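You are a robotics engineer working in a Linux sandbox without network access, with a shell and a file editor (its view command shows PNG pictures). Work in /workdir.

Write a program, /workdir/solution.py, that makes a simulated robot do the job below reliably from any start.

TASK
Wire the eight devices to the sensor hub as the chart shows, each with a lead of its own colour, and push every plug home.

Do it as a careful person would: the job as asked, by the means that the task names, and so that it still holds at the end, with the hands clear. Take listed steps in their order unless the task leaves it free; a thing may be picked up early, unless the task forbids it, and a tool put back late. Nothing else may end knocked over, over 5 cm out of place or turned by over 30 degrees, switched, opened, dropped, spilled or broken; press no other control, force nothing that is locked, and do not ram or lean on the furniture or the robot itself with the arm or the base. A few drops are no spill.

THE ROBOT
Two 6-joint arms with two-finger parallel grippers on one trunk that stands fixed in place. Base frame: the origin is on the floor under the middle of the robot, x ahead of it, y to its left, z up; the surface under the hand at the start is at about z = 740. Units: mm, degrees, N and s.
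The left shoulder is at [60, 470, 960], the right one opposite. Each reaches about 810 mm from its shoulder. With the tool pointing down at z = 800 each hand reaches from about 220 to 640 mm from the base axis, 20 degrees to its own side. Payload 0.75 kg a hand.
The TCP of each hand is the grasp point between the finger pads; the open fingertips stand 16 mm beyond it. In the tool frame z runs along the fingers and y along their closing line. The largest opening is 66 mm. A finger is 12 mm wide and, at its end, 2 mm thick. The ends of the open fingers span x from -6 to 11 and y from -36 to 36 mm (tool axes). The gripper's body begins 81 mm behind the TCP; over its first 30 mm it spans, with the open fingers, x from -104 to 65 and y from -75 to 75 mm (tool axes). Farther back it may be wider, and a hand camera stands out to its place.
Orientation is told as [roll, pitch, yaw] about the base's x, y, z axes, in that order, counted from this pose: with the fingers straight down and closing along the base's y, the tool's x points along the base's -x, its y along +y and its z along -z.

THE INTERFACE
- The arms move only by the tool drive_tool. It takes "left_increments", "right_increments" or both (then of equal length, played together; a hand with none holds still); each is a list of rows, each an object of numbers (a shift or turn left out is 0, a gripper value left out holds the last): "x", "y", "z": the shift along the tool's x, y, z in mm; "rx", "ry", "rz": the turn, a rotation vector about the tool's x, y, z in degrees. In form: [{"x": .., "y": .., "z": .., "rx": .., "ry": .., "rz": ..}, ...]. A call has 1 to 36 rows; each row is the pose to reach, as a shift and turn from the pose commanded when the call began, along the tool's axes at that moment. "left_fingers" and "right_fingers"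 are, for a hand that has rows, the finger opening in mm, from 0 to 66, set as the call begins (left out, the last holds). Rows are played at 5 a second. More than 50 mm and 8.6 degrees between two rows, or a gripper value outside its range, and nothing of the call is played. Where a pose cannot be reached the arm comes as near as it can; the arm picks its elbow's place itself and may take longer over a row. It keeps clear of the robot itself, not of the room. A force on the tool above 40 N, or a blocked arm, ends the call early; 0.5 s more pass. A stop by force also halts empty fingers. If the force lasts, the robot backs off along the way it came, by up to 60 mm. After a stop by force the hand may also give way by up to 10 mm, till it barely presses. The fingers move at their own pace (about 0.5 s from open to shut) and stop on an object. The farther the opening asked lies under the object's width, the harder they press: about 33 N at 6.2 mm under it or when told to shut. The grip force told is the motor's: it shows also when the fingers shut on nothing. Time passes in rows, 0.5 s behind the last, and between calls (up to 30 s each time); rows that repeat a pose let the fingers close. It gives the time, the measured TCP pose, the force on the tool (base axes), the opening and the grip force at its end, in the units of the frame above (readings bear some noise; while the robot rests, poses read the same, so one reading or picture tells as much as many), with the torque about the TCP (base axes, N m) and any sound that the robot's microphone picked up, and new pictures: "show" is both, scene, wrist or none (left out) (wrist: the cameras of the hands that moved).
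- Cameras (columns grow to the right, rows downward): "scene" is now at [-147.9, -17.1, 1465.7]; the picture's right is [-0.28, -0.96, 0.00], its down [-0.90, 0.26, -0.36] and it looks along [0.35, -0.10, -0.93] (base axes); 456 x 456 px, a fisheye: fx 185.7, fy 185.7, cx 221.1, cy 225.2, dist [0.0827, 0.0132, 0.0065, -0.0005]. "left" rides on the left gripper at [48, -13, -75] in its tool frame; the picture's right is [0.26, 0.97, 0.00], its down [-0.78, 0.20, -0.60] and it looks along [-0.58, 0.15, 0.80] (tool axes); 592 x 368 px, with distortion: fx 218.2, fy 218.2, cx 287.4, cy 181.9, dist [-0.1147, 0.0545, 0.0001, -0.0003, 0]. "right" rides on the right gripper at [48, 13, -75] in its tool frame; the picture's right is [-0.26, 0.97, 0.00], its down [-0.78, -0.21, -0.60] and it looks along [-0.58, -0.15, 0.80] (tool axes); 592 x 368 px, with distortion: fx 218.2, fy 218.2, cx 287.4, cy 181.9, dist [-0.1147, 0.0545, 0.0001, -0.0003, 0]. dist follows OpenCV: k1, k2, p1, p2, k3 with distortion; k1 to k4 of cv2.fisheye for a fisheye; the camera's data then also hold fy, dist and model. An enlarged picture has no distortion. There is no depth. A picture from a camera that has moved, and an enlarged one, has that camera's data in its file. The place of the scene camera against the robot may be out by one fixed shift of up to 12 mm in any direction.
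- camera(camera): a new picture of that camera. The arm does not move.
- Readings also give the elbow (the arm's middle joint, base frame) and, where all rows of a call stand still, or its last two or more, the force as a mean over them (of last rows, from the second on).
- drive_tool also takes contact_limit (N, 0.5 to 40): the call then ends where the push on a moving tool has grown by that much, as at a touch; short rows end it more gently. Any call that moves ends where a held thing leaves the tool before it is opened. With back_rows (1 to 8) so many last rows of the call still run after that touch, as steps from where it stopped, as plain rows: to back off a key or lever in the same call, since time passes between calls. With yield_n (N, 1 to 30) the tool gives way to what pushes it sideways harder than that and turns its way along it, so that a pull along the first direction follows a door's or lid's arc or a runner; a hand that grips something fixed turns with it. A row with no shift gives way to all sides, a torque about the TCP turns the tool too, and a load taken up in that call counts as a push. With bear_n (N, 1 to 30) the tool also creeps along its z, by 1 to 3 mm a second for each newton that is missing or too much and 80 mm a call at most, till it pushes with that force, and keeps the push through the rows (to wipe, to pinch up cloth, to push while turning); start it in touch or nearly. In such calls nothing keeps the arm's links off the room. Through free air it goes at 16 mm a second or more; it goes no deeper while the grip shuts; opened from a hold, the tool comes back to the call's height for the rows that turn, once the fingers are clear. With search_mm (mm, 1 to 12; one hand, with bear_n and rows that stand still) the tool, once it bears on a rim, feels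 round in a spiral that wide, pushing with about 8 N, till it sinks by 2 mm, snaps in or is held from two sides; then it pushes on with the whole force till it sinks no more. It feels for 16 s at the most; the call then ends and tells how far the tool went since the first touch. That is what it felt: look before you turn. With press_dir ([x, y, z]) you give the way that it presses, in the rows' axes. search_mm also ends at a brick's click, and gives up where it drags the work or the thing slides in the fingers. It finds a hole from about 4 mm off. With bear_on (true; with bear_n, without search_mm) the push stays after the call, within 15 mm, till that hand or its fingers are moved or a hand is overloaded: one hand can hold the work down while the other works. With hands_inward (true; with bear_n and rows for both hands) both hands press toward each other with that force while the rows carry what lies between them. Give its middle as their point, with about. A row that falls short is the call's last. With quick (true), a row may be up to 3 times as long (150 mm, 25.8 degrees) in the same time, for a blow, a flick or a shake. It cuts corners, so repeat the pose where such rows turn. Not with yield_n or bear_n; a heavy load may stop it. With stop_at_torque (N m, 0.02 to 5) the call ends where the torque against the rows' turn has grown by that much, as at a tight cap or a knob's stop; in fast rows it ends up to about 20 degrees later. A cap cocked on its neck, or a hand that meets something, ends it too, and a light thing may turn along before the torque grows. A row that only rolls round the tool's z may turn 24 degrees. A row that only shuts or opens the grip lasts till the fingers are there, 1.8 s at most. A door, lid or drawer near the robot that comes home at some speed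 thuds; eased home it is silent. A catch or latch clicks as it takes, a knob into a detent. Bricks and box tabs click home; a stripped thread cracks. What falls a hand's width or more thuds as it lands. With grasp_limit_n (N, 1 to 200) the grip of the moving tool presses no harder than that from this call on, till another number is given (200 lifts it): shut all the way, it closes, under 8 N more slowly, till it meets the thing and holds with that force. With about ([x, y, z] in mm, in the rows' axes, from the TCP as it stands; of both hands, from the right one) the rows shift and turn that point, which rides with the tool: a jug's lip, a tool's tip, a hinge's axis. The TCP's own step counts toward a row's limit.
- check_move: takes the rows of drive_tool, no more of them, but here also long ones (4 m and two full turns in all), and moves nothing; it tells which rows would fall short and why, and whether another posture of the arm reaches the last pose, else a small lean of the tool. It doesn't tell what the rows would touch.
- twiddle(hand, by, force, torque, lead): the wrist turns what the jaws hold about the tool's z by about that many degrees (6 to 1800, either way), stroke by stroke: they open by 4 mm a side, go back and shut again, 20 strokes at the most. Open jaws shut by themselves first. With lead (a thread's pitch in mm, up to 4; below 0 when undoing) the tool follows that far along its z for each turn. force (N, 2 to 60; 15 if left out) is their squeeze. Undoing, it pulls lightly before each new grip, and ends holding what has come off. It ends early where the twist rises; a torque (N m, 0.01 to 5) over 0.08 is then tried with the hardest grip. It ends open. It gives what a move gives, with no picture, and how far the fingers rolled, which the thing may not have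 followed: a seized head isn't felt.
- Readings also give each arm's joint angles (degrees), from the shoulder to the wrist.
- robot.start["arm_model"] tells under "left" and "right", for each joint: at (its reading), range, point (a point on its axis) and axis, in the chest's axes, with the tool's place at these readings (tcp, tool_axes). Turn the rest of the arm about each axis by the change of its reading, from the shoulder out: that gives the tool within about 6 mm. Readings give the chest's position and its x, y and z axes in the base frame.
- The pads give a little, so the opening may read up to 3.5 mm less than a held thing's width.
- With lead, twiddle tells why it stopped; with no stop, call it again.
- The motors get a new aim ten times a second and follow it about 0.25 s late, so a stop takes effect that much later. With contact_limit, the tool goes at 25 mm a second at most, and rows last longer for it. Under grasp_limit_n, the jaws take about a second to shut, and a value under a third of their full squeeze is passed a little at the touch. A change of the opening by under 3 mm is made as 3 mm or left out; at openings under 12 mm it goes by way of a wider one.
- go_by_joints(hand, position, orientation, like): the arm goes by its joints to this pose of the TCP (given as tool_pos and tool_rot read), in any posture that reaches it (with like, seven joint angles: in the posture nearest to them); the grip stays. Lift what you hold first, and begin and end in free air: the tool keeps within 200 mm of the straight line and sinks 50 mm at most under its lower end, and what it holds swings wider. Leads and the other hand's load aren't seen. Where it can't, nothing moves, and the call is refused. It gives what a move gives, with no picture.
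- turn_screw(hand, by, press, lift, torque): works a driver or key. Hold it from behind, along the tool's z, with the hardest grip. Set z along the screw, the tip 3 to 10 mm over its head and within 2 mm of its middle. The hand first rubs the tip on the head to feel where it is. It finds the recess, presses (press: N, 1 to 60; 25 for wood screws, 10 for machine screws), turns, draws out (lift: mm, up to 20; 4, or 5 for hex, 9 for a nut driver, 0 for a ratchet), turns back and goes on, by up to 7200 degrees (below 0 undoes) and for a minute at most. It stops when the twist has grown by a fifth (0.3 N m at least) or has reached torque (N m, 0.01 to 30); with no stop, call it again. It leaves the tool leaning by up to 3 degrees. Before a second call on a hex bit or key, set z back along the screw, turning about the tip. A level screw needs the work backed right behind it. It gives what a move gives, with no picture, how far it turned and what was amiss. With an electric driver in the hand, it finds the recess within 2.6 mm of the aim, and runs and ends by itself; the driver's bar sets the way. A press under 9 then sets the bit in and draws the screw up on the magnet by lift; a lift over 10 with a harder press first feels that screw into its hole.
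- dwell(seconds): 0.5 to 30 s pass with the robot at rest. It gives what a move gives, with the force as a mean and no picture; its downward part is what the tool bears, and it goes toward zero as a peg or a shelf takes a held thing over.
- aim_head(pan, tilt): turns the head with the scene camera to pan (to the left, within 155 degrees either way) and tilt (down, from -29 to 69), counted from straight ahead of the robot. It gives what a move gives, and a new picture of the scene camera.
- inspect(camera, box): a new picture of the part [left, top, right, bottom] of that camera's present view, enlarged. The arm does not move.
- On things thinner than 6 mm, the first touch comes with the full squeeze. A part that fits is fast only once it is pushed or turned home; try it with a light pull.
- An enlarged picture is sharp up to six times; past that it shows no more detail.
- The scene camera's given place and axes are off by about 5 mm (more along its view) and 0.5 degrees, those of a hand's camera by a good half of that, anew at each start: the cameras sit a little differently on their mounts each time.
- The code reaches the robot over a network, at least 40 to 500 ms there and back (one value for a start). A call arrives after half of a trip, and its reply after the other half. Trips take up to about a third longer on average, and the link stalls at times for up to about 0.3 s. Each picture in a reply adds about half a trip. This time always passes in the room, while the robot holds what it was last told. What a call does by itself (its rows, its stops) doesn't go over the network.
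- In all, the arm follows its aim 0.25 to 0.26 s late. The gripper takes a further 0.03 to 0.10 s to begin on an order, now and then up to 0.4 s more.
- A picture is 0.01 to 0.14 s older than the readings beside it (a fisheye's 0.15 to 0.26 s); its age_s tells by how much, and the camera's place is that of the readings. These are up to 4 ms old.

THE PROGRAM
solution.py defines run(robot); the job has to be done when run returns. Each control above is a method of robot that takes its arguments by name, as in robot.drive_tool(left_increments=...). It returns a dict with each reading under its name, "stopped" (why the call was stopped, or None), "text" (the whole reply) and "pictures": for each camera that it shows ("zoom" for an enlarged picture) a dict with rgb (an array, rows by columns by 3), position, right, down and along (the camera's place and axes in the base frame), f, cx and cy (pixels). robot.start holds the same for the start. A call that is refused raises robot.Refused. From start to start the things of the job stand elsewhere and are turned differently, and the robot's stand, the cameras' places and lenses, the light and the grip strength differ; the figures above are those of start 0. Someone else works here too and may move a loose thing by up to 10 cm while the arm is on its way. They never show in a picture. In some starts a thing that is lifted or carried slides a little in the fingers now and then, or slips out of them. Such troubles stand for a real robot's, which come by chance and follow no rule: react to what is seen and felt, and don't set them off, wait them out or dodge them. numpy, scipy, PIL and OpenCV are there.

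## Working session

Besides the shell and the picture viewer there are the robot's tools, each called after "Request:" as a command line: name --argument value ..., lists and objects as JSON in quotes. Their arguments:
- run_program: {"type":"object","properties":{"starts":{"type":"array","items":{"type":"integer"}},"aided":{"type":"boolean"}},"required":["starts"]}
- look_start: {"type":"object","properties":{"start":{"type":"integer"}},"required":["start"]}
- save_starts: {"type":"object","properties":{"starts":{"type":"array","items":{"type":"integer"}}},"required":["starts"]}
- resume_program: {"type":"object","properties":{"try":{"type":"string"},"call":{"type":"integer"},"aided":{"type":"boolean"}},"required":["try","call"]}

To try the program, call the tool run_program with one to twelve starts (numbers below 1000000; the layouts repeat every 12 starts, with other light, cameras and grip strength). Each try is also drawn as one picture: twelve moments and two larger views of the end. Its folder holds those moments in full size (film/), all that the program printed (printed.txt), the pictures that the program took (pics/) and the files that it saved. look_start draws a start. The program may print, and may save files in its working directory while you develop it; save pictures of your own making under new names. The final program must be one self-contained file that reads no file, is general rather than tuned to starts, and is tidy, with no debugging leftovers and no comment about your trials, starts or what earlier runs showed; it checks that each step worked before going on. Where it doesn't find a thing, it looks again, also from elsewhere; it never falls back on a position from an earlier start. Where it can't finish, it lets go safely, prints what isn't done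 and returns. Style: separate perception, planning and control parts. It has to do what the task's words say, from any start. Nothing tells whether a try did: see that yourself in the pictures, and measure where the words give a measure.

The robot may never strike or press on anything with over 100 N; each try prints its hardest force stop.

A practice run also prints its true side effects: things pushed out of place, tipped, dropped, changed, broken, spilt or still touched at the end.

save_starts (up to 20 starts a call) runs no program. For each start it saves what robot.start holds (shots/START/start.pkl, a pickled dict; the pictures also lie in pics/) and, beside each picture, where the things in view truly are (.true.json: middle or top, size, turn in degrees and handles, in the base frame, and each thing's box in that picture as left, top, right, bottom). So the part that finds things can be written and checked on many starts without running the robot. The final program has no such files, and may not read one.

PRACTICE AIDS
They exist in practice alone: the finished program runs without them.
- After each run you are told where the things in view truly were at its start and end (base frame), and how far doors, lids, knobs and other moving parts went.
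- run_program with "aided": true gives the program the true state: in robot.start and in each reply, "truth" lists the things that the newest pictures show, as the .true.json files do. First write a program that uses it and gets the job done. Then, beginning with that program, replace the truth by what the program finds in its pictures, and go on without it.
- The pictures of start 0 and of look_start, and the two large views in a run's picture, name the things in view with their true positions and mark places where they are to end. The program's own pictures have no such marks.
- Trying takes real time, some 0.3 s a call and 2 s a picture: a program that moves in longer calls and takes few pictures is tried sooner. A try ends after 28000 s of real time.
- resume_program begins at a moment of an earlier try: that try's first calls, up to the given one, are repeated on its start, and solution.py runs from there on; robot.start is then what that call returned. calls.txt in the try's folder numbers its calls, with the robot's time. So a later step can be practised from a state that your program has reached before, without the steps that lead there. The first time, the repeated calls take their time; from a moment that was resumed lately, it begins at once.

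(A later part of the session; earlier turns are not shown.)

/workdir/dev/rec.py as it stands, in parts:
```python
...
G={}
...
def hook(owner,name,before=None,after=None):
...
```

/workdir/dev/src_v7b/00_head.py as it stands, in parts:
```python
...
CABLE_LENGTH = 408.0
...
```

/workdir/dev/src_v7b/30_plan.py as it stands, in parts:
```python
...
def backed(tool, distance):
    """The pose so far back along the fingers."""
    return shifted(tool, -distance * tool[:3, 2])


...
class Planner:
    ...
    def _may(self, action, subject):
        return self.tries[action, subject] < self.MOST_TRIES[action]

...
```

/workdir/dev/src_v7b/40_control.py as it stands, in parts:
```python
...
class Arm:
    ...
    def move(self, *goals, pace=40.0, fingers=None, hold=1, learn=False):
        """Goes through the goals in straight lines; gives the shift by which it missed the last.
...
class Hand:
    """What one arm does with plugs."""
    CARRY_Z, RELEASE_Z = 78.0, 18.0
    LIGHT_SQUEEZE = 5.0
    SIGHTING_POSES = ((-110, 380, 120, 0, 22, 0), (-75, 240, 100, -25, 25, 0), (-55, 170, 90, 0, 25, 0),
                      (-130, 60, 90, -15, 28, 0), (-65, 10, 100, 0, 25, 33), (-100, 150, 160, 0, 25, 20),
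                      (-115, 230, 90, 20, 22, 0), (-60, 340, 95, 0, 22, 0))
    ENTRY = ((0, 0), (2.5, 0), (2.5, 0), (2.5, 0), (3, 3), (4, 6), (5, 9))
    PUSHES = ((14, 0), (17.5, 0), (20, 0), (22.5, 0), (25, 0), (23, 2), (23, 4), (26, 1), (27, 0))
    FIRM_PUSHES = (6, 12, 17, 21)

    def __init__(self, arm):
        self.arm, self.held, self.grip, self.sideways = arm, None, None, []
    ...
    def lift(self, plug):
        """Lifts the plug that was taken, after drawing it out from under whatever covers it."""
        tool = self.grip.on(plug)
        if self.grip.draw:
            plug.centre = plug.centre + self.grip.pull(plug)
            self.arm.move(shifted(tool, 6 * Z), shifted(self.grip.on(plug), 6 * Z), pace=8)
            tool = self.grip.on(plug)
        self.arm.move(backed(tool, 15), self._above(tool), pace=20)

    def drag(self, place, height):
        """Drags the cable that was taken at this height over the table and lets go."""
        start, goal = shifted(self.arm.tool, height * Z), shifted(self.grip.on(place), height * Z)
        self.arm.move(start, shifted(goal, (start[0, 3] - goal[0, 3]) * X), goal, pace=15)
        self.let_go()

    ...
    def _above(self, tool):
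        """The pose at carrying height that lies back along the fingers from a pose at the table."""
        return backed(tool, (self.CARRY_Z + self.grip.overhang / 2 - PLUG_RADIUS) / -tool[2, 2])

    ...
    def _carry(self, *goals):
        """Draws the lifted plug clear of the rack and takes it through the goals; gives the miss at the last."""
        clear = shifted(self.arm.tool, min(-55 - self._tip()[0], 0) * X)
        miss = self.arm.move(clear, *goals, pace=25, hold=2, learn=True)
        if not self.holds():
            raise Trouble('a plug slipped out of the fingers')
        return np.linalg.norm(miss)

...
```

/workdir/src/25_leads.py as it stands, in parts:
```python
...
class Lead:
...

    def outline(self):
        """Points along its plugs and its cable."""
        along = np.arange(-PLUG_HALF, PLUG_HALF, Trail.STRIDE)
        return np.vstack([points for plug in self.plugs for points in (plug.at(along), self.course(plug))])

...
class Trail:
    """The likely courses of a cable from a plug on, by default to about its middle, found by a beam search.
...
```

```bash
cd /workdir && sed -n 283,305p src/30_plan.py; cat dev/rec.py | head -80; cat dev/mk.sh; ls runs | tail -30
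```

```text
        tangled = any(lead.touches(other) for other in self.leads if other is not lead and not other.seated())
        in_way = outwards and (any(way * link.device > 0 for link in links)
                               or any(intrusion(plug.centre[1], links) for plug in lead.plugs))
        if looped(lead) and self._may('lay', lead):
            yield self._uncrossing(lead, table)
        if lead.cable is not None and self._may('drag', lead):
            spine = (lead.cable + lead.cable[::-1])[self.BIGHT_INDEX:len(lead.cable) // 2] / 2
            back, astray = max(spine[0, 0] - self.BIGHT_X, 0), way * (np.mean(lanes) - spine[:, 1])
            if (astray.max() > (self.LANE_LEEWAY if tangled else 50 if in_way else np.inf)
                    or back > (20 + 15 * self.tries['drag', lead] if in_way else 60)):
                yield self._dragging(lead, table, back, way * max(astray[0], 0) * (tangled or in_way))
        for (plug, _), lane in sorted(zip(open_ends(lead), lanes), key=lambda entry: -way * entry[1]):
            leeway = self.LANE_LEEWAY if in_way else 25 if tangled and not outwards else np.inf
            if plug.score and way * (lane - plug.centre[1]) > leeway and self._may('lay', lead):
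                step = self._laying(lead, plug, lane, Clutter(table, self.leads, plug),
                                    lambda y: np.minimum(intrusion(y, links), 30) / 5)
                yield step and way * (step.place.centre[1] - plug.centre[1]) > 9 and step

    def _uncrossing(self, lead, table):
        """Lifts the plug of the upper strand over the other one; the lower would twist the two together."""
        plug = table.upper_plug(lead)
        if plug is None:
            return None


import pickle, time, traceback, random
np.set_printoptions(suppress=True,linewidth=200,precision=2)
class Rec:
    def __init__(s,robot): s._r=robot; s.start=robot.start; s.Refused=robot.Refused; s.n=0; s.clock=0; s.last=robot.start; s.log=[]
    def __getattr__(s,n):
        f=getattr(s._r,n)
        def g(**k):
            r=f(**k); s.n+=1; s.clock=r.get('clock',s.clock)
            if 'left_tool_pos' in r: s.last=r
            s.log.append((n,k,{a:b for a,b in r.items() if a not in('pictures','arm_model')}))
            h=[l for l in r.get('text','').split('\n') if 'heard' in l]
            if h or r.get('stopped'): note('   !',h,r.get('stopped'))
            return r
        return g
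G={}
def note(*a):
    if 'out' not in G: G['out']=open('out.txt','w')
    print(G['robot'].n,'%.0fs'%G['robot'].clock,*a,file=G['out'],flush=True)
def keep(tag,**k):
    if 'data' not in G: G['data']=open('data.pkl','wb')
    pickle.dump(dict(tag=tag,n=G['robot'].n,**k),G['data']); G['data'].flush()
def pv(v): return dict(v.__dict__,rgb=cv2.imencode('.png',v.rgb)[1])
def pl(p): return (p.centre,p.axis,p.score,p.socket)
def ps(p): return '(%.0f,%.0f,%.0f h%.0f s%.2f)'%(*p.centre,p.heading,p.score) if p.socket is None else '[%d]'%p.socket
def pleads(L): return [dict(colour=l.colour,plugs=[pl(p) for p in l.plugs],link=l.link and (l.link.device,l.link.port),cable=l.cable,roam=l.roam,failures=l.failures) for l in L]
def hook(owner,name,before=None,after=None):
    d=owner if isinstance(owner,dict) else None; f=d[name] if d else getattr(owner,name)
    def g(*a,**k):
        if before: before(*a,**k)
        r=f(*a,**k)
        if after: after(r,*a,**k)
        return r
    if d: d[name]=g
    else: setattr(owner,name,g)
def _fit(r,v,g,up,sp): keep('fit',view=pv(v),guess=pl(g),up=up,spread=sp,result=pl(r),truth=G['robot'].last.get('truth')); note('  fit',r.centre-g.centre,np.degrees(r.axis-g.axis),'z %.1f score %.2f'%(r.centre[2],r.score))
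hook(globals(),'fit_plug',after=_fit)
hook(globals(),'find_hole',after=lambda r,v,y,p:note('  hole',r,'tip',p.at(27.5)-socket_point(y)))
hook(TableMap,'__init__',before=lambda s,views:keep('table',truth=[r.get('truth') for _,_,r in G['robot'].log[-3:]],views=[pv(v) for v in views],leads=pleads(G['job'].leads)))
def _leads(r,job,*a,**k):
    keep('leads',leads=pleads(job.leads))
    note('leads',' | '.join('%d:'%(DEVICE_Y.index(l.link.device)+1)+' '.join(map(ps,l.plugs))+(' ?' if l.cable is None else '') for l in sorted(job.leads,key=lambda l:-l.link.device) if l.loose()))
hook(Job,'track_leads',after=_leads); hook(Job,'find_leads',after=_leads); hook(Job,'look_closer',before=lambda j,y:note('CLOSER',y))
hook(Job,'__init__',before=lambda s,r:G.update(job=s))
hook(Hand,'calibrate',after=lambda r,h,*a:note('calibrated',[len(s[2]) for s in h.arm.calibration.sights],h.arm.calibration.values))
def _step(j,s):
    g=s.grip; note('STEP',s.action,DEVICE_Y.index(s.lead.link.device)+1,g.arm.side,ps(s.plug),'->',s.socket if s.place is None else ps(s.place),'spot %.0f draw %.0f lean %d roll %d/%d hazard %.1f cost %.1f'%(g.overhang*np.sign(g.spot[0,3]),g.draw,g.lean,g.roll,g.socket_roll,g.hazard,g.cost))
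hook(Job,'perform',before=_step)
hook(Hand,'approach',after=lambda r,h,p,*a:p.propped and note('  propped',p.pitch))
hook(Hand,'take',after=lambda r,h,*a:note('  width',h.arm.width,G['robot'].last[h.arm.side+'_grasp_force']))
hook(Planner,'standing_out',after=lambda r,p,t,l:r and note('OUT',[(q.socket,round(d,1)) for _,q,d in r]))
hook(Hand,'_sight',after=lambda r,h,*a:note('  held dlean %.1f'%(lean_for(h.held)-h.grip.lean),h.held.centre-h.grip.held().centre))
hook(Hand,'seat',after=lambda r,h,*a:note('SEATED'))
def _F(a): return np.array(G['robot'].last[a.side+'_ft_force'])
hook(Arm,'move',after=lambda r,a,*g,**k:note('    move',g[-1][:3,3],'miss',r,'F',_F(a),'trim',a.motors.trim[:3],'j4 %.0f'%a.joints[4]))
hook(Arm,'press',after=lambda r,a,st,pt:note('    press',st[-1][1],'tip',apply(a.tool,pt),'F',_F(a),'lead %.0f'%np.linalg.norm(a.aim[:3,3]-a.reading[:3,3])))
hook(Trouble,'__init__',before=lambda s,*a:note('TROUBLE',*a))
_run=run
def run(robot):
    G['robot']=robot=Rec(robot)
    try: _run(robot)
    except Exception: note(traceback.format_exc()); raise
    finally: keep('log',log=robot.log,start={k:v for k,v in robot.start.items() if k!='pictures'}); note('END')
#!/bin/bash
# mk.sh [extra files]: builds solution.py (and /tmp/sol.py for offline tests)
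cd /workdir; cat src/*.py > /tmp/sol.py; cat src/*.py "$@" > solution.py
026_start55
026_start59
027_start54
027_start55
027_start56
027_start57
027_start58
027_start59
027_start60
027_start61
027_start62
027_start63
027_start64
027_start65
028_start66
028_start67
028_start68
028_start69
028_start70
028_start71
028_start72
028_start73
028_start74
028_start75
028_start76
028_start77
029_start58
030_start70
031_start70
032_start70
```

```bash
cd /workdir && python - <<'E'
import re
p='src/40_control.py'; s=open(p).read()
s=s.replace("""    LIGHT_SQUEEZE = 5.0
""","""    LIGHT_SQUEEZE, GENTLE_PACE = 5.0, 12.0
""")
s=s.replace('''    """What one arm does with plugs."""''','''    """What one arm does with plugs. It moves a lead gently, since a jerk sends the other plug rolling."""''')
s=s.replace("self.arm.move(backed(tool, 15), self._above(tool), pace=20)","self.arm.move(backed(tool, 15), self._above(tool), pace=self.GENTLE_PACE)")
s=s.replace("goal, pace=15)","goal, pace=self.GENTLE_PACE)")
s=s.replace("self.arm.move(clear, *goals, pace=25, hold=2, learn=True)","self.arm.move(clear, *goals, pace=self.GENTLE_PACE, hold=2, learn=True)")
open(p,'w').write(s)
p='src/25_leads.py'; s=open(p).read()
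s=s.replace('''    def outline(self):
        """Points along''','''    def lies_flat(self):
        """Whether its cable shows in full length, which it does not if its bight stands up."""
        return self.cable is not None and len(self.cable) * Trail.STRIDE > CABLE_LENGTH - 24

    def outline(self):
        """Points along''')
open(p,'w').write(s)
p='src/30_plan.py'; s=open(p).read()
s=s.replace("if lead.cable is not None and self._may('drag', lead):","if lead.lies_flat() and self._may('drag', lead):")
open(p,'w').write(s)
E
grep -n "CABLE_LENGTH" src/00_head.py; cat dev/x1.py | head -30; cat dev/x2.py | head -20; bash dev/st.sh 028 71 | head -70
```

```text
36:CABLE_LENGTH = 408.0
# collects self-crossings: patches and both strands
exec(open('dev/state.py').read())
import glob
out=[]
for d in sorted(sum((glob.glob('runs/%s_start*'%r) for r in sys.argv[1:]),[])):
    try: E=load(d)
    except Exception: continue
    seen=set()
    for e in E:
        if e['tag']!='leads': continue
        for l in e['leads']:
            lead=Lead(l['colour'],[Plug(*p) for p in l['plugs']],Link(*l['link'],l['colour']),l['cable'])
            if not looped(lead): continue
            lead.plugs.sort(key=lambda p:-p.centre[1]); c=lead.course(lead.plugs[0])
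            near=np.triu(5-np.linalg.norm(c[:,None]-c,axis=2),15)
            if near.max()<=0: continue
            ks=np.unravel_index(near.argmax(),near.shape); key=(lead.link.device,*(c[ks[0],:2]//25))
            if key in seen: continue
            seen.add(key)
            T=[t for t in E if t['tag']=='table' and t['n']<=e['n'] and len(t['views'])==3][-1]
            out.append(dict(d=d,n=e['n'],dev=DEVICE_Y.index(lead.link.device)+1,colour=lead.colour,course=c,ks=ks,views=T['views']))
pickle.dump(out,open('dev/cross.pkl','wb')); print(len(out))
exec(open('dev/lg.py').read())
C=pickle.load(open('dev/cross.pkl','rb')); ims=[]; a,b=map(int,sys.argv[1:3])
for i,c in list(enumerate(C))[a:b]:
    T=TableMap.__new__(TableMap); T.views=[unpv(v) for v in c['views']]
    p=c['course'][c['ks'][0]]; g=Grid.level(p[0],p[1],22,22,0.24,PLUG_RADIUS)
    im=mosaic(T.views,g)[0]; im=np.clip(255*(im/min(255,np.percentile(im,99.7)))**1.2,0,255).astype(np.uint8)[...,::-1].copy()
    s=[T._shade(c['course'],k) for k in c['ks']]; k=c['ks'][int(np.argmax(s))]
    for j in (-4,4): cv2.circle(im,tuple(int(v) for v in g.pixel(c['course'][np.clip(k+j,0,len(c['course'])-1)])[::-1]),3,(0,0,255),-1)
    cv2.putText(im,'%d %s L%d %.2f'%(i,c['d'][-2:],c['dev'],s[0]-s[1]),(2,12),0,.45,(0,255,0)); ims.append(im)
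while len(ims)%8: ims.append(ims[0]*0)
cv2.imwrite('/tmp/m.png',np.vstack([np.hstack(ims[i:i+8]) for i in range(0,len(ims),8)]))
#0 48 lay 1 L(-86,454 h40 s0.90) -> (-60,368 h6) l26 r0/0 hz 0.0 c2.3
#1 66 lay 1 L(-72,376 h19 s0.87) -> (-90,412 h31) l18 r0/0 hz 0.0 c0.6
#2 84 lay 2 L(-64,334 h19 s0.86) -> (-70,228 h-16) l26 r0/0 hz 0.0 c1.9
#3 102 drag 2 L(-142,299 h0 s0.80) -> (-142,367 h-0) spot -144 draw 0 l0 r0/0 hz 0.0 c2.0
#4 120 lay 2 L(-152,318 h-13 s0.75) -> (-150,368 h5) l10 r0/0 hz 0.0 c0.5
#5 138 drag 2 L(-150,370 h9 s0.82) -> (-150,390 h11) spot -135 draw 0 l0 r0/0 hz 0.0 c2.5
#6 156 lay 2 L(-153,352 h-10 s0.77) -> (-150,368 h4) l10 r0/0 hz 0.0 c0.6
#7 174 drag 2 L(-153,370 h9 s0.82) -> (-153,375 h4) spot -135 draw 0 l0 r0/0 hz 0.0 c2.5
#8 191 lay 2 L(-156,348 h-9 s0.80) -> (-150,368 h4) l10 r0/0 hz 0.0 c0.7
#9 210 lay 2 L(-160,269 h-11 s0.84) -> (-150,340 h5) l10 r0/0 hz 0.0 c3.3
#10 228 drag 3 L(-68,164 h-20 s0.90) -> (-91,284 h0) spot -175 draw 0 l0 r0/0 hz 0.0 c0.0
#11 245 lay 3 L(-106,178 h-30 s0.79) -> (-80,280 h2) l18 r0/0 hz 0.1 c0.8
#12 263 lay 3 L(-99,161 h-21 s0.89) -> (-80,236 h0) l18 r0/0 hz 0.0 c0.9
#13 282 drag 8 R(-44,-400 h10 s0.85) -> (-96,-472 h-4) spot -175 draw 0 l0 r0/0 hz 0.0 c0.0
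#14 300 lay 8 R(-94,-418 h9 s0.77) -> (-90,-452 h-1) l10 r0/0 hz 0.6 c1.0
#15 319 drag 7 R(-64,-290 h22 s0.81) -> (-90,-370 h-2) spot -175 draw 0 l0 r0/0 hz 0.0 c0.0
#16 335 lay 7 R(-94,-283 h21 s0.72) -> (-80,-368 h-2) l18 r0/0 hz 0.8 c1.8
#17 352 lay 7 R(-80,-270 h12 s0.76) -> (-70,-324 h-2) l18 r0/0 hz 0.0 c1.0
#18 370 lay 6 R(-94,-158 h-20 s0.90) -> (-80,-44 h12) l10 r0/0 hz 0.0 c4.8
#19 389 unhook 4 L(-111,56 h-11 s0.85) -> (-110,76 h-2) l18 r0/0 hz 0.0 c0.4
#20 407 unhook 4 L(-112,12 h-10 s0.85) -> (-110,40 h-2) l26 r0/0 hz 0.0 c1.1
#21 426 unhook 5 R(-135,-38 h21 s0.86) -> (-90,8 h31) l18 r0/0 hz 0.0 c2.8
#22 445 unhook 6 R(-30,-60 h9 s0.75) -> (-60,-36 h12) l18 r0/0 hz 0.0 c3.6
#23 464 unhook 6 R(-39,-118 h1 s0.83) -> (-60,-156 h-4) l26 r0/0 hz 0.0 c3.7
#24 483 unhook 6 R(-28,-115 h-0 s0.80) -> (-60,-168 h-10) l26 r0/0 hz 0.0 c4.4
#25 502 unhook 6 R(-30,-152 h-18 s0.75) -> (-60,-72 h13) spot -9 draw 0 l26 r0/0 hz 0.0 c7.2
#26 521 drag 6 R(-26,-66 h0 s0.74) -> (-97,-279 h-5) spot -175 draw 0 l0 r0/0 hz 0.0 c0.0
#27 538 drag 6 R(-106,-198 h30 s0.86) -> (-100,-242 h21) spot -174 draw 0 l0 r0/0 hz 0.0 c0.0
#28 556 lay 2 L(-153,370 h3 s0.73) -> (-90,320 h-7) l10 r0/0 hz 0.0 c2.8
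#29 574 lay 6 R(-104,-210 h22 s0.81) -> (-80,-280 h-1) l18 r0/0 hz 0.0 c1.1
#30 594 unhook 7 R(-70,-362 h-8 s0.80) -> (-60,-376 h-7) spot -9 draw 0 l18 r0/0 hz 0.0 c3.4
#31 613 drag 7 R(-60,-374 h0 s0.83) -> (-105,-378 h-1) spot -175 draw 0 l0 r0/0 hz 0.0 c0.0
#32 629 unhook 7 R(-98,-330 h-0 s0.82) -> (-90,-344 h-4) l10 r0/0 hz 0.0 c0.8
#33 647 lay 6 R(-123,-148 h30 s0.88) -> (-90,-240 h4) l10 r0/0 hz 0.0 c0.6
#34 667 lay 6 R(-70,-259 h10 s0.86) -> (-70,-280 h8) l18 r0/0 hz 0.0 c1.2
#35 685 drag 5 R(-100,5 h22 s0.77) -> (-103,6 h14) spot -175 draw 0 l0 r0/0 hz 0.0 c0.0
#36 702 lay 6 R(-99,-214 h9 s0.80) -> (-80,-236 h9) l18 r0/0 hz 0.0 c1.2
#37 720 lay 5 R(-152,-229 h-51 s0.67) -> (-100,-92 h-0) l18 r0/0 hz 0.3 c0.5
#38 738 lay 1 R(-24,-50 h30 s0.82) -> (-110,124 h50) l34 r0/0 hz 0.0 c44.6
#39 757 drag 1 L(-111,122 h71 s0.81) -> (-122,521 h21) spot -165 draw 0 l0 r-8/0 hz 0.0 c6.4
#40 776 unhook 3 L(-81,336 h10 s0.90) -> (-100,376 h32) l18 r0/0 hz 0.0 c0.4
#41 794 unhook 1 L(-180,242 h-52 s0.72) -> (-90,340 h-12) spot 11 draw 0 l10 r8/0 hz 0.0 c4.6
#42 812 drag 1 L(-126,503 h29 s0.80) -> (-111,454 h-2) spot -175 draw 0 l0 r0/0 hz 0.0 c0.0
#43 830 unhook 2 L(-134,263 h-21 s0.82) -> (-110,252 h-26) l0 r0/0 hz 0.0 c1.5
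#44 848 unhook 1 L(-106,358 h-2 s0.84) -> (-90,304 h-20) l10 r0/0 hz 0.0 c19.3
#45 866 unhook 1 L(-88,308 h-19 s0.79) -> (-80,360 h2) l18 r0/0 hz 0.6 c2.3
#46 884 unhook 2 L(-108,270 h-13 s0.80) -> (-100,256 h-21) l10 r0/0 hz 0.0 c0.7
#47 902 unhook 2 L(-100,258 h-20 s0.83) -> (-130,192 h-38) l10 r0/0 hz 0.0 c0.3
#48 922 unhook 2 L(-130,197 h-40 s0.81) -> (-140,184 h-40) l10 r0/0 hz 0.0 c0.2
#49 941 unhook 4 L(-150,300 h20 s0.76) -> (-120,236 h3) spot -43 draw 0 l10 r0/0 hz 0.0 c3.0
#50 960 drag 1 L(-111,490 h31 s0.84) -> (-107,463 h-0) spot -175 draw 0 l0 r0/0 hz 0.0 c0.0
#51 978 lay 1 L(-105,358 h-3 s0.78) -> (-110,456 h18) l10 r0/0 hz 0.0 c4.8
#52 996 drag 4 L(-118,240 h-0 s0.84) -> (-120,92 h-25) spot -173 draw 0 l0 r0/0 hz 0.0 c0.0
#53 1013 unhook 4 L(-170,257 h59 s0.81) -> (-140,204 h19) l10 r0/0 hz 0.0 c0.5
#54 1031 lay 4 L(-138,209 h20 s0.86) -> (-120,140 h-1) l10 r0/0 hz 0.0 c0.4
#55 1051 lay 4 L(-165,292 h31 s0.80) -> (-130,180 h1) l10 r0/0 hz 0.0 c0.3
#56 1071 unhook 1 L(-105,467 h39 s0.84) -> (-90,272 h-24) l10 r0/0 hz 0.0 c1.1
#57 1089 lay 1 L(-90,276 h-22 s0.85) -> (-80,380 h10) l10 r0/0 hz 0.0 c3.5
#58 1108 lay 1 L(-82,380 h11 s0.84) -> (-60,400 h13) l26 r0/0 hz 0.0 c3.8
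#59 1127 drag 4 L(-122,148 h-10 s0.84) -> (-124,105 h-16) spot -166 draw 0 l0 r0/0 hz 0.0 c0.5
#60 1143 drag 3 L(-124,400 h41 s0.78) -> (-88,272 h8) spot -175 draw 0 l0 r0/0 hz 0.0 c0.0
#61 1160 drag 3 L(-150,378 h60 s0.70) -> (-118,316 h39) spot -165 draw 0 l0 r0/0 hz 0.0 c0.5
#62 1177 lay 3 L(-164,368 h67 s0.64) -> (-110,240 h2) spot -91 draw 0 l10 r0/0 hz 0.0 c3.5
#63 1195 unhook 3 L(-130,192 h-41 s0.75) -> (-120,216 h-20) l10 r0/0 hz 0.0 c0.1
#64 1213 unhook 3 L(-120,232 h-32 s0.81) -> (-130,200 h-26) l10 r0/0 hz 0.0 c0.6
#65 1231 unhook 3 L(-128,216 h-41 s0.87) -> (-130,200 h-25) l10 r0/0 hz 0.0 c0.6
#66 1249 lay 3 L(-122,215 h-40 s0.86) -> (-100,452 h40) l10 r0/0 hz 0.0 c2.6
#67 1267 lay 3 L(-111,434 h31 s0.66) -> (-110,256 h-13) l10 r0/0 hz 0.7 c7.1
#68 1285 lay 3 L(-108,257 h-39 s0.85) -> (-170,480 h50) l10 r0/0 hz 0.0 c1.5
#69 1303 seat 4 L(-117,164 h-2 s0.70) -> 195.0 l25 r0/0 hz 0.0 c0.0
```

```bash
cd /workdir && cat > dev/stage.py <<'E'

class Stop(BaseException): pass
def _stage(j,s):
    G['k']=G.get('k',0)+1
    if s.action=='seat' or G['k']>32: raise Stop()
hook(Job,'perform',before=_stage)
_run2=run
def run(robot):
    try: _run2(robot)
    except Stop: pass
E
bash dev/mk.sh dev/rec.py dev/stage.py && python dev/mock2.py 0 1 | tail -5
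```

```text
layout 0
drag377>-103,429@178 L0/0/0 h0 c0 b21; drag377>-103,429@178 L0/0/0 h0 c0 b21; drag377>-103,429@178 L0/0/0 h0 c0 b21; lay377>-150,452@0 L10/0/0 h0 c1 b29; lay333>-140,412@0 L10/0/0 h0 c0 b32; drag281>-101,344@178 L0/0/0 h0 c0 b25; drag281>-101,344@178 L0/0/0 h0 c0 b25; drag281>-101,344@178 L0/0/0 h0 c0 b25; lay281>-130,368@0 L10/0/0 h0 c0 b35; lay236>-110,324@0 L10/0/0 h0 c0 b39; drag164>-128,268@161 L10/0/0 h0 c1 b23; drag164>-128,268@161 L10/0/0 h0 c1 b23; drag164>-128,268@161 L10/0/0 h0 c1 b23; lay164>-120,280@0 L10/0/0 h0 c2 b43; lay119>-130,236@0 L10/0/0 h0 c1 b45; lay-388>-140,-452@0 R10/0/0 h0 c0 b18; drag-452>-137,-454@151 R0/0/0 h0 c2 b14; drag-452>-137,-454@151 R0/0/0 h0 c2 b14; drag-452>-137,-454@151 R0/0/0 h0 c2 b14; lay-344>-150,-408@0 R10/0/0 h0 c1 b17; lay-278>-100,-368@0 R10/0/0 h0 c0 b24; lay-238>-110,-324@0 R10/0/0 h0 c0 b24; drag-169>-99,-260@177 R0/0/0 h0 c0 b26; drag-169>-99,-260@177 R0/0/0 h0 c0 b26; drag-169>-99,-260@177 R0/0/0 h0 c0 b26; lay-169>-120,-280@0 R18/0/0 h0 c0 b30; lay-124>-110,-240@0 R10/0/0 h0 c0 b39; seat195 L25/0/0 h0 c0 b35; seat126 L32/0/0 h0 c1 b37; seat-195 R25/0/0 h0 c0 b27; seat54 R25/0/35 h0 c2 b12; seat-126 R25/0/0 h0 c0 b35; seat-265 R25/0/0 h0 c0 b20; seat-18 L28/0/35 h0 c5 b15; seat265 L25/0/0 h0 c0 b27; seat-54 R16/0/16 h0 c2 b15; seat-335 R22/8/0 h0 c2 b16; seat18 L25/0/35 h0 c2 b12; seat335 L25/0/0 h0 c0 b20; seat-90 R22/8/0 h0 c3 b14; seat-405 R22/8/0 h0 c3 b12; seat90 L25/0/16 h0 c0 b28; seat405 L25/0/0 h0 c0 b14; push-265 R25/0/0 h0 c0 b23; push-126 R25/0/0 h0 c0 b37; push265 L25/0/0 h0 c0 b30; push-18 R25/0/16 h0 c0 b31; push-90 R25/0/0 h0 c0 b42; push-405 R25/0/8 h0 c0 b15; push90 L25/0/16 h0 c0 b32; push405 L25/0/0 h0 c0 b18; push195 L25/0/0 h0 c0 b38; push126 L25/0/8 h0 c0 b37; push-195 R25/0/0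 h0 c0 b29; push54 L25/0/23 h0 c1 b27; push18 R25/0/23 h0 c1 b27; push335 L25/0/0 h0 c0 b23; push-54 R25/0/8 h0 c0 b37; push-335 R25/0/0 h0 c0 b18; 8 of 8 devices are wired.
4283 888 22s
```

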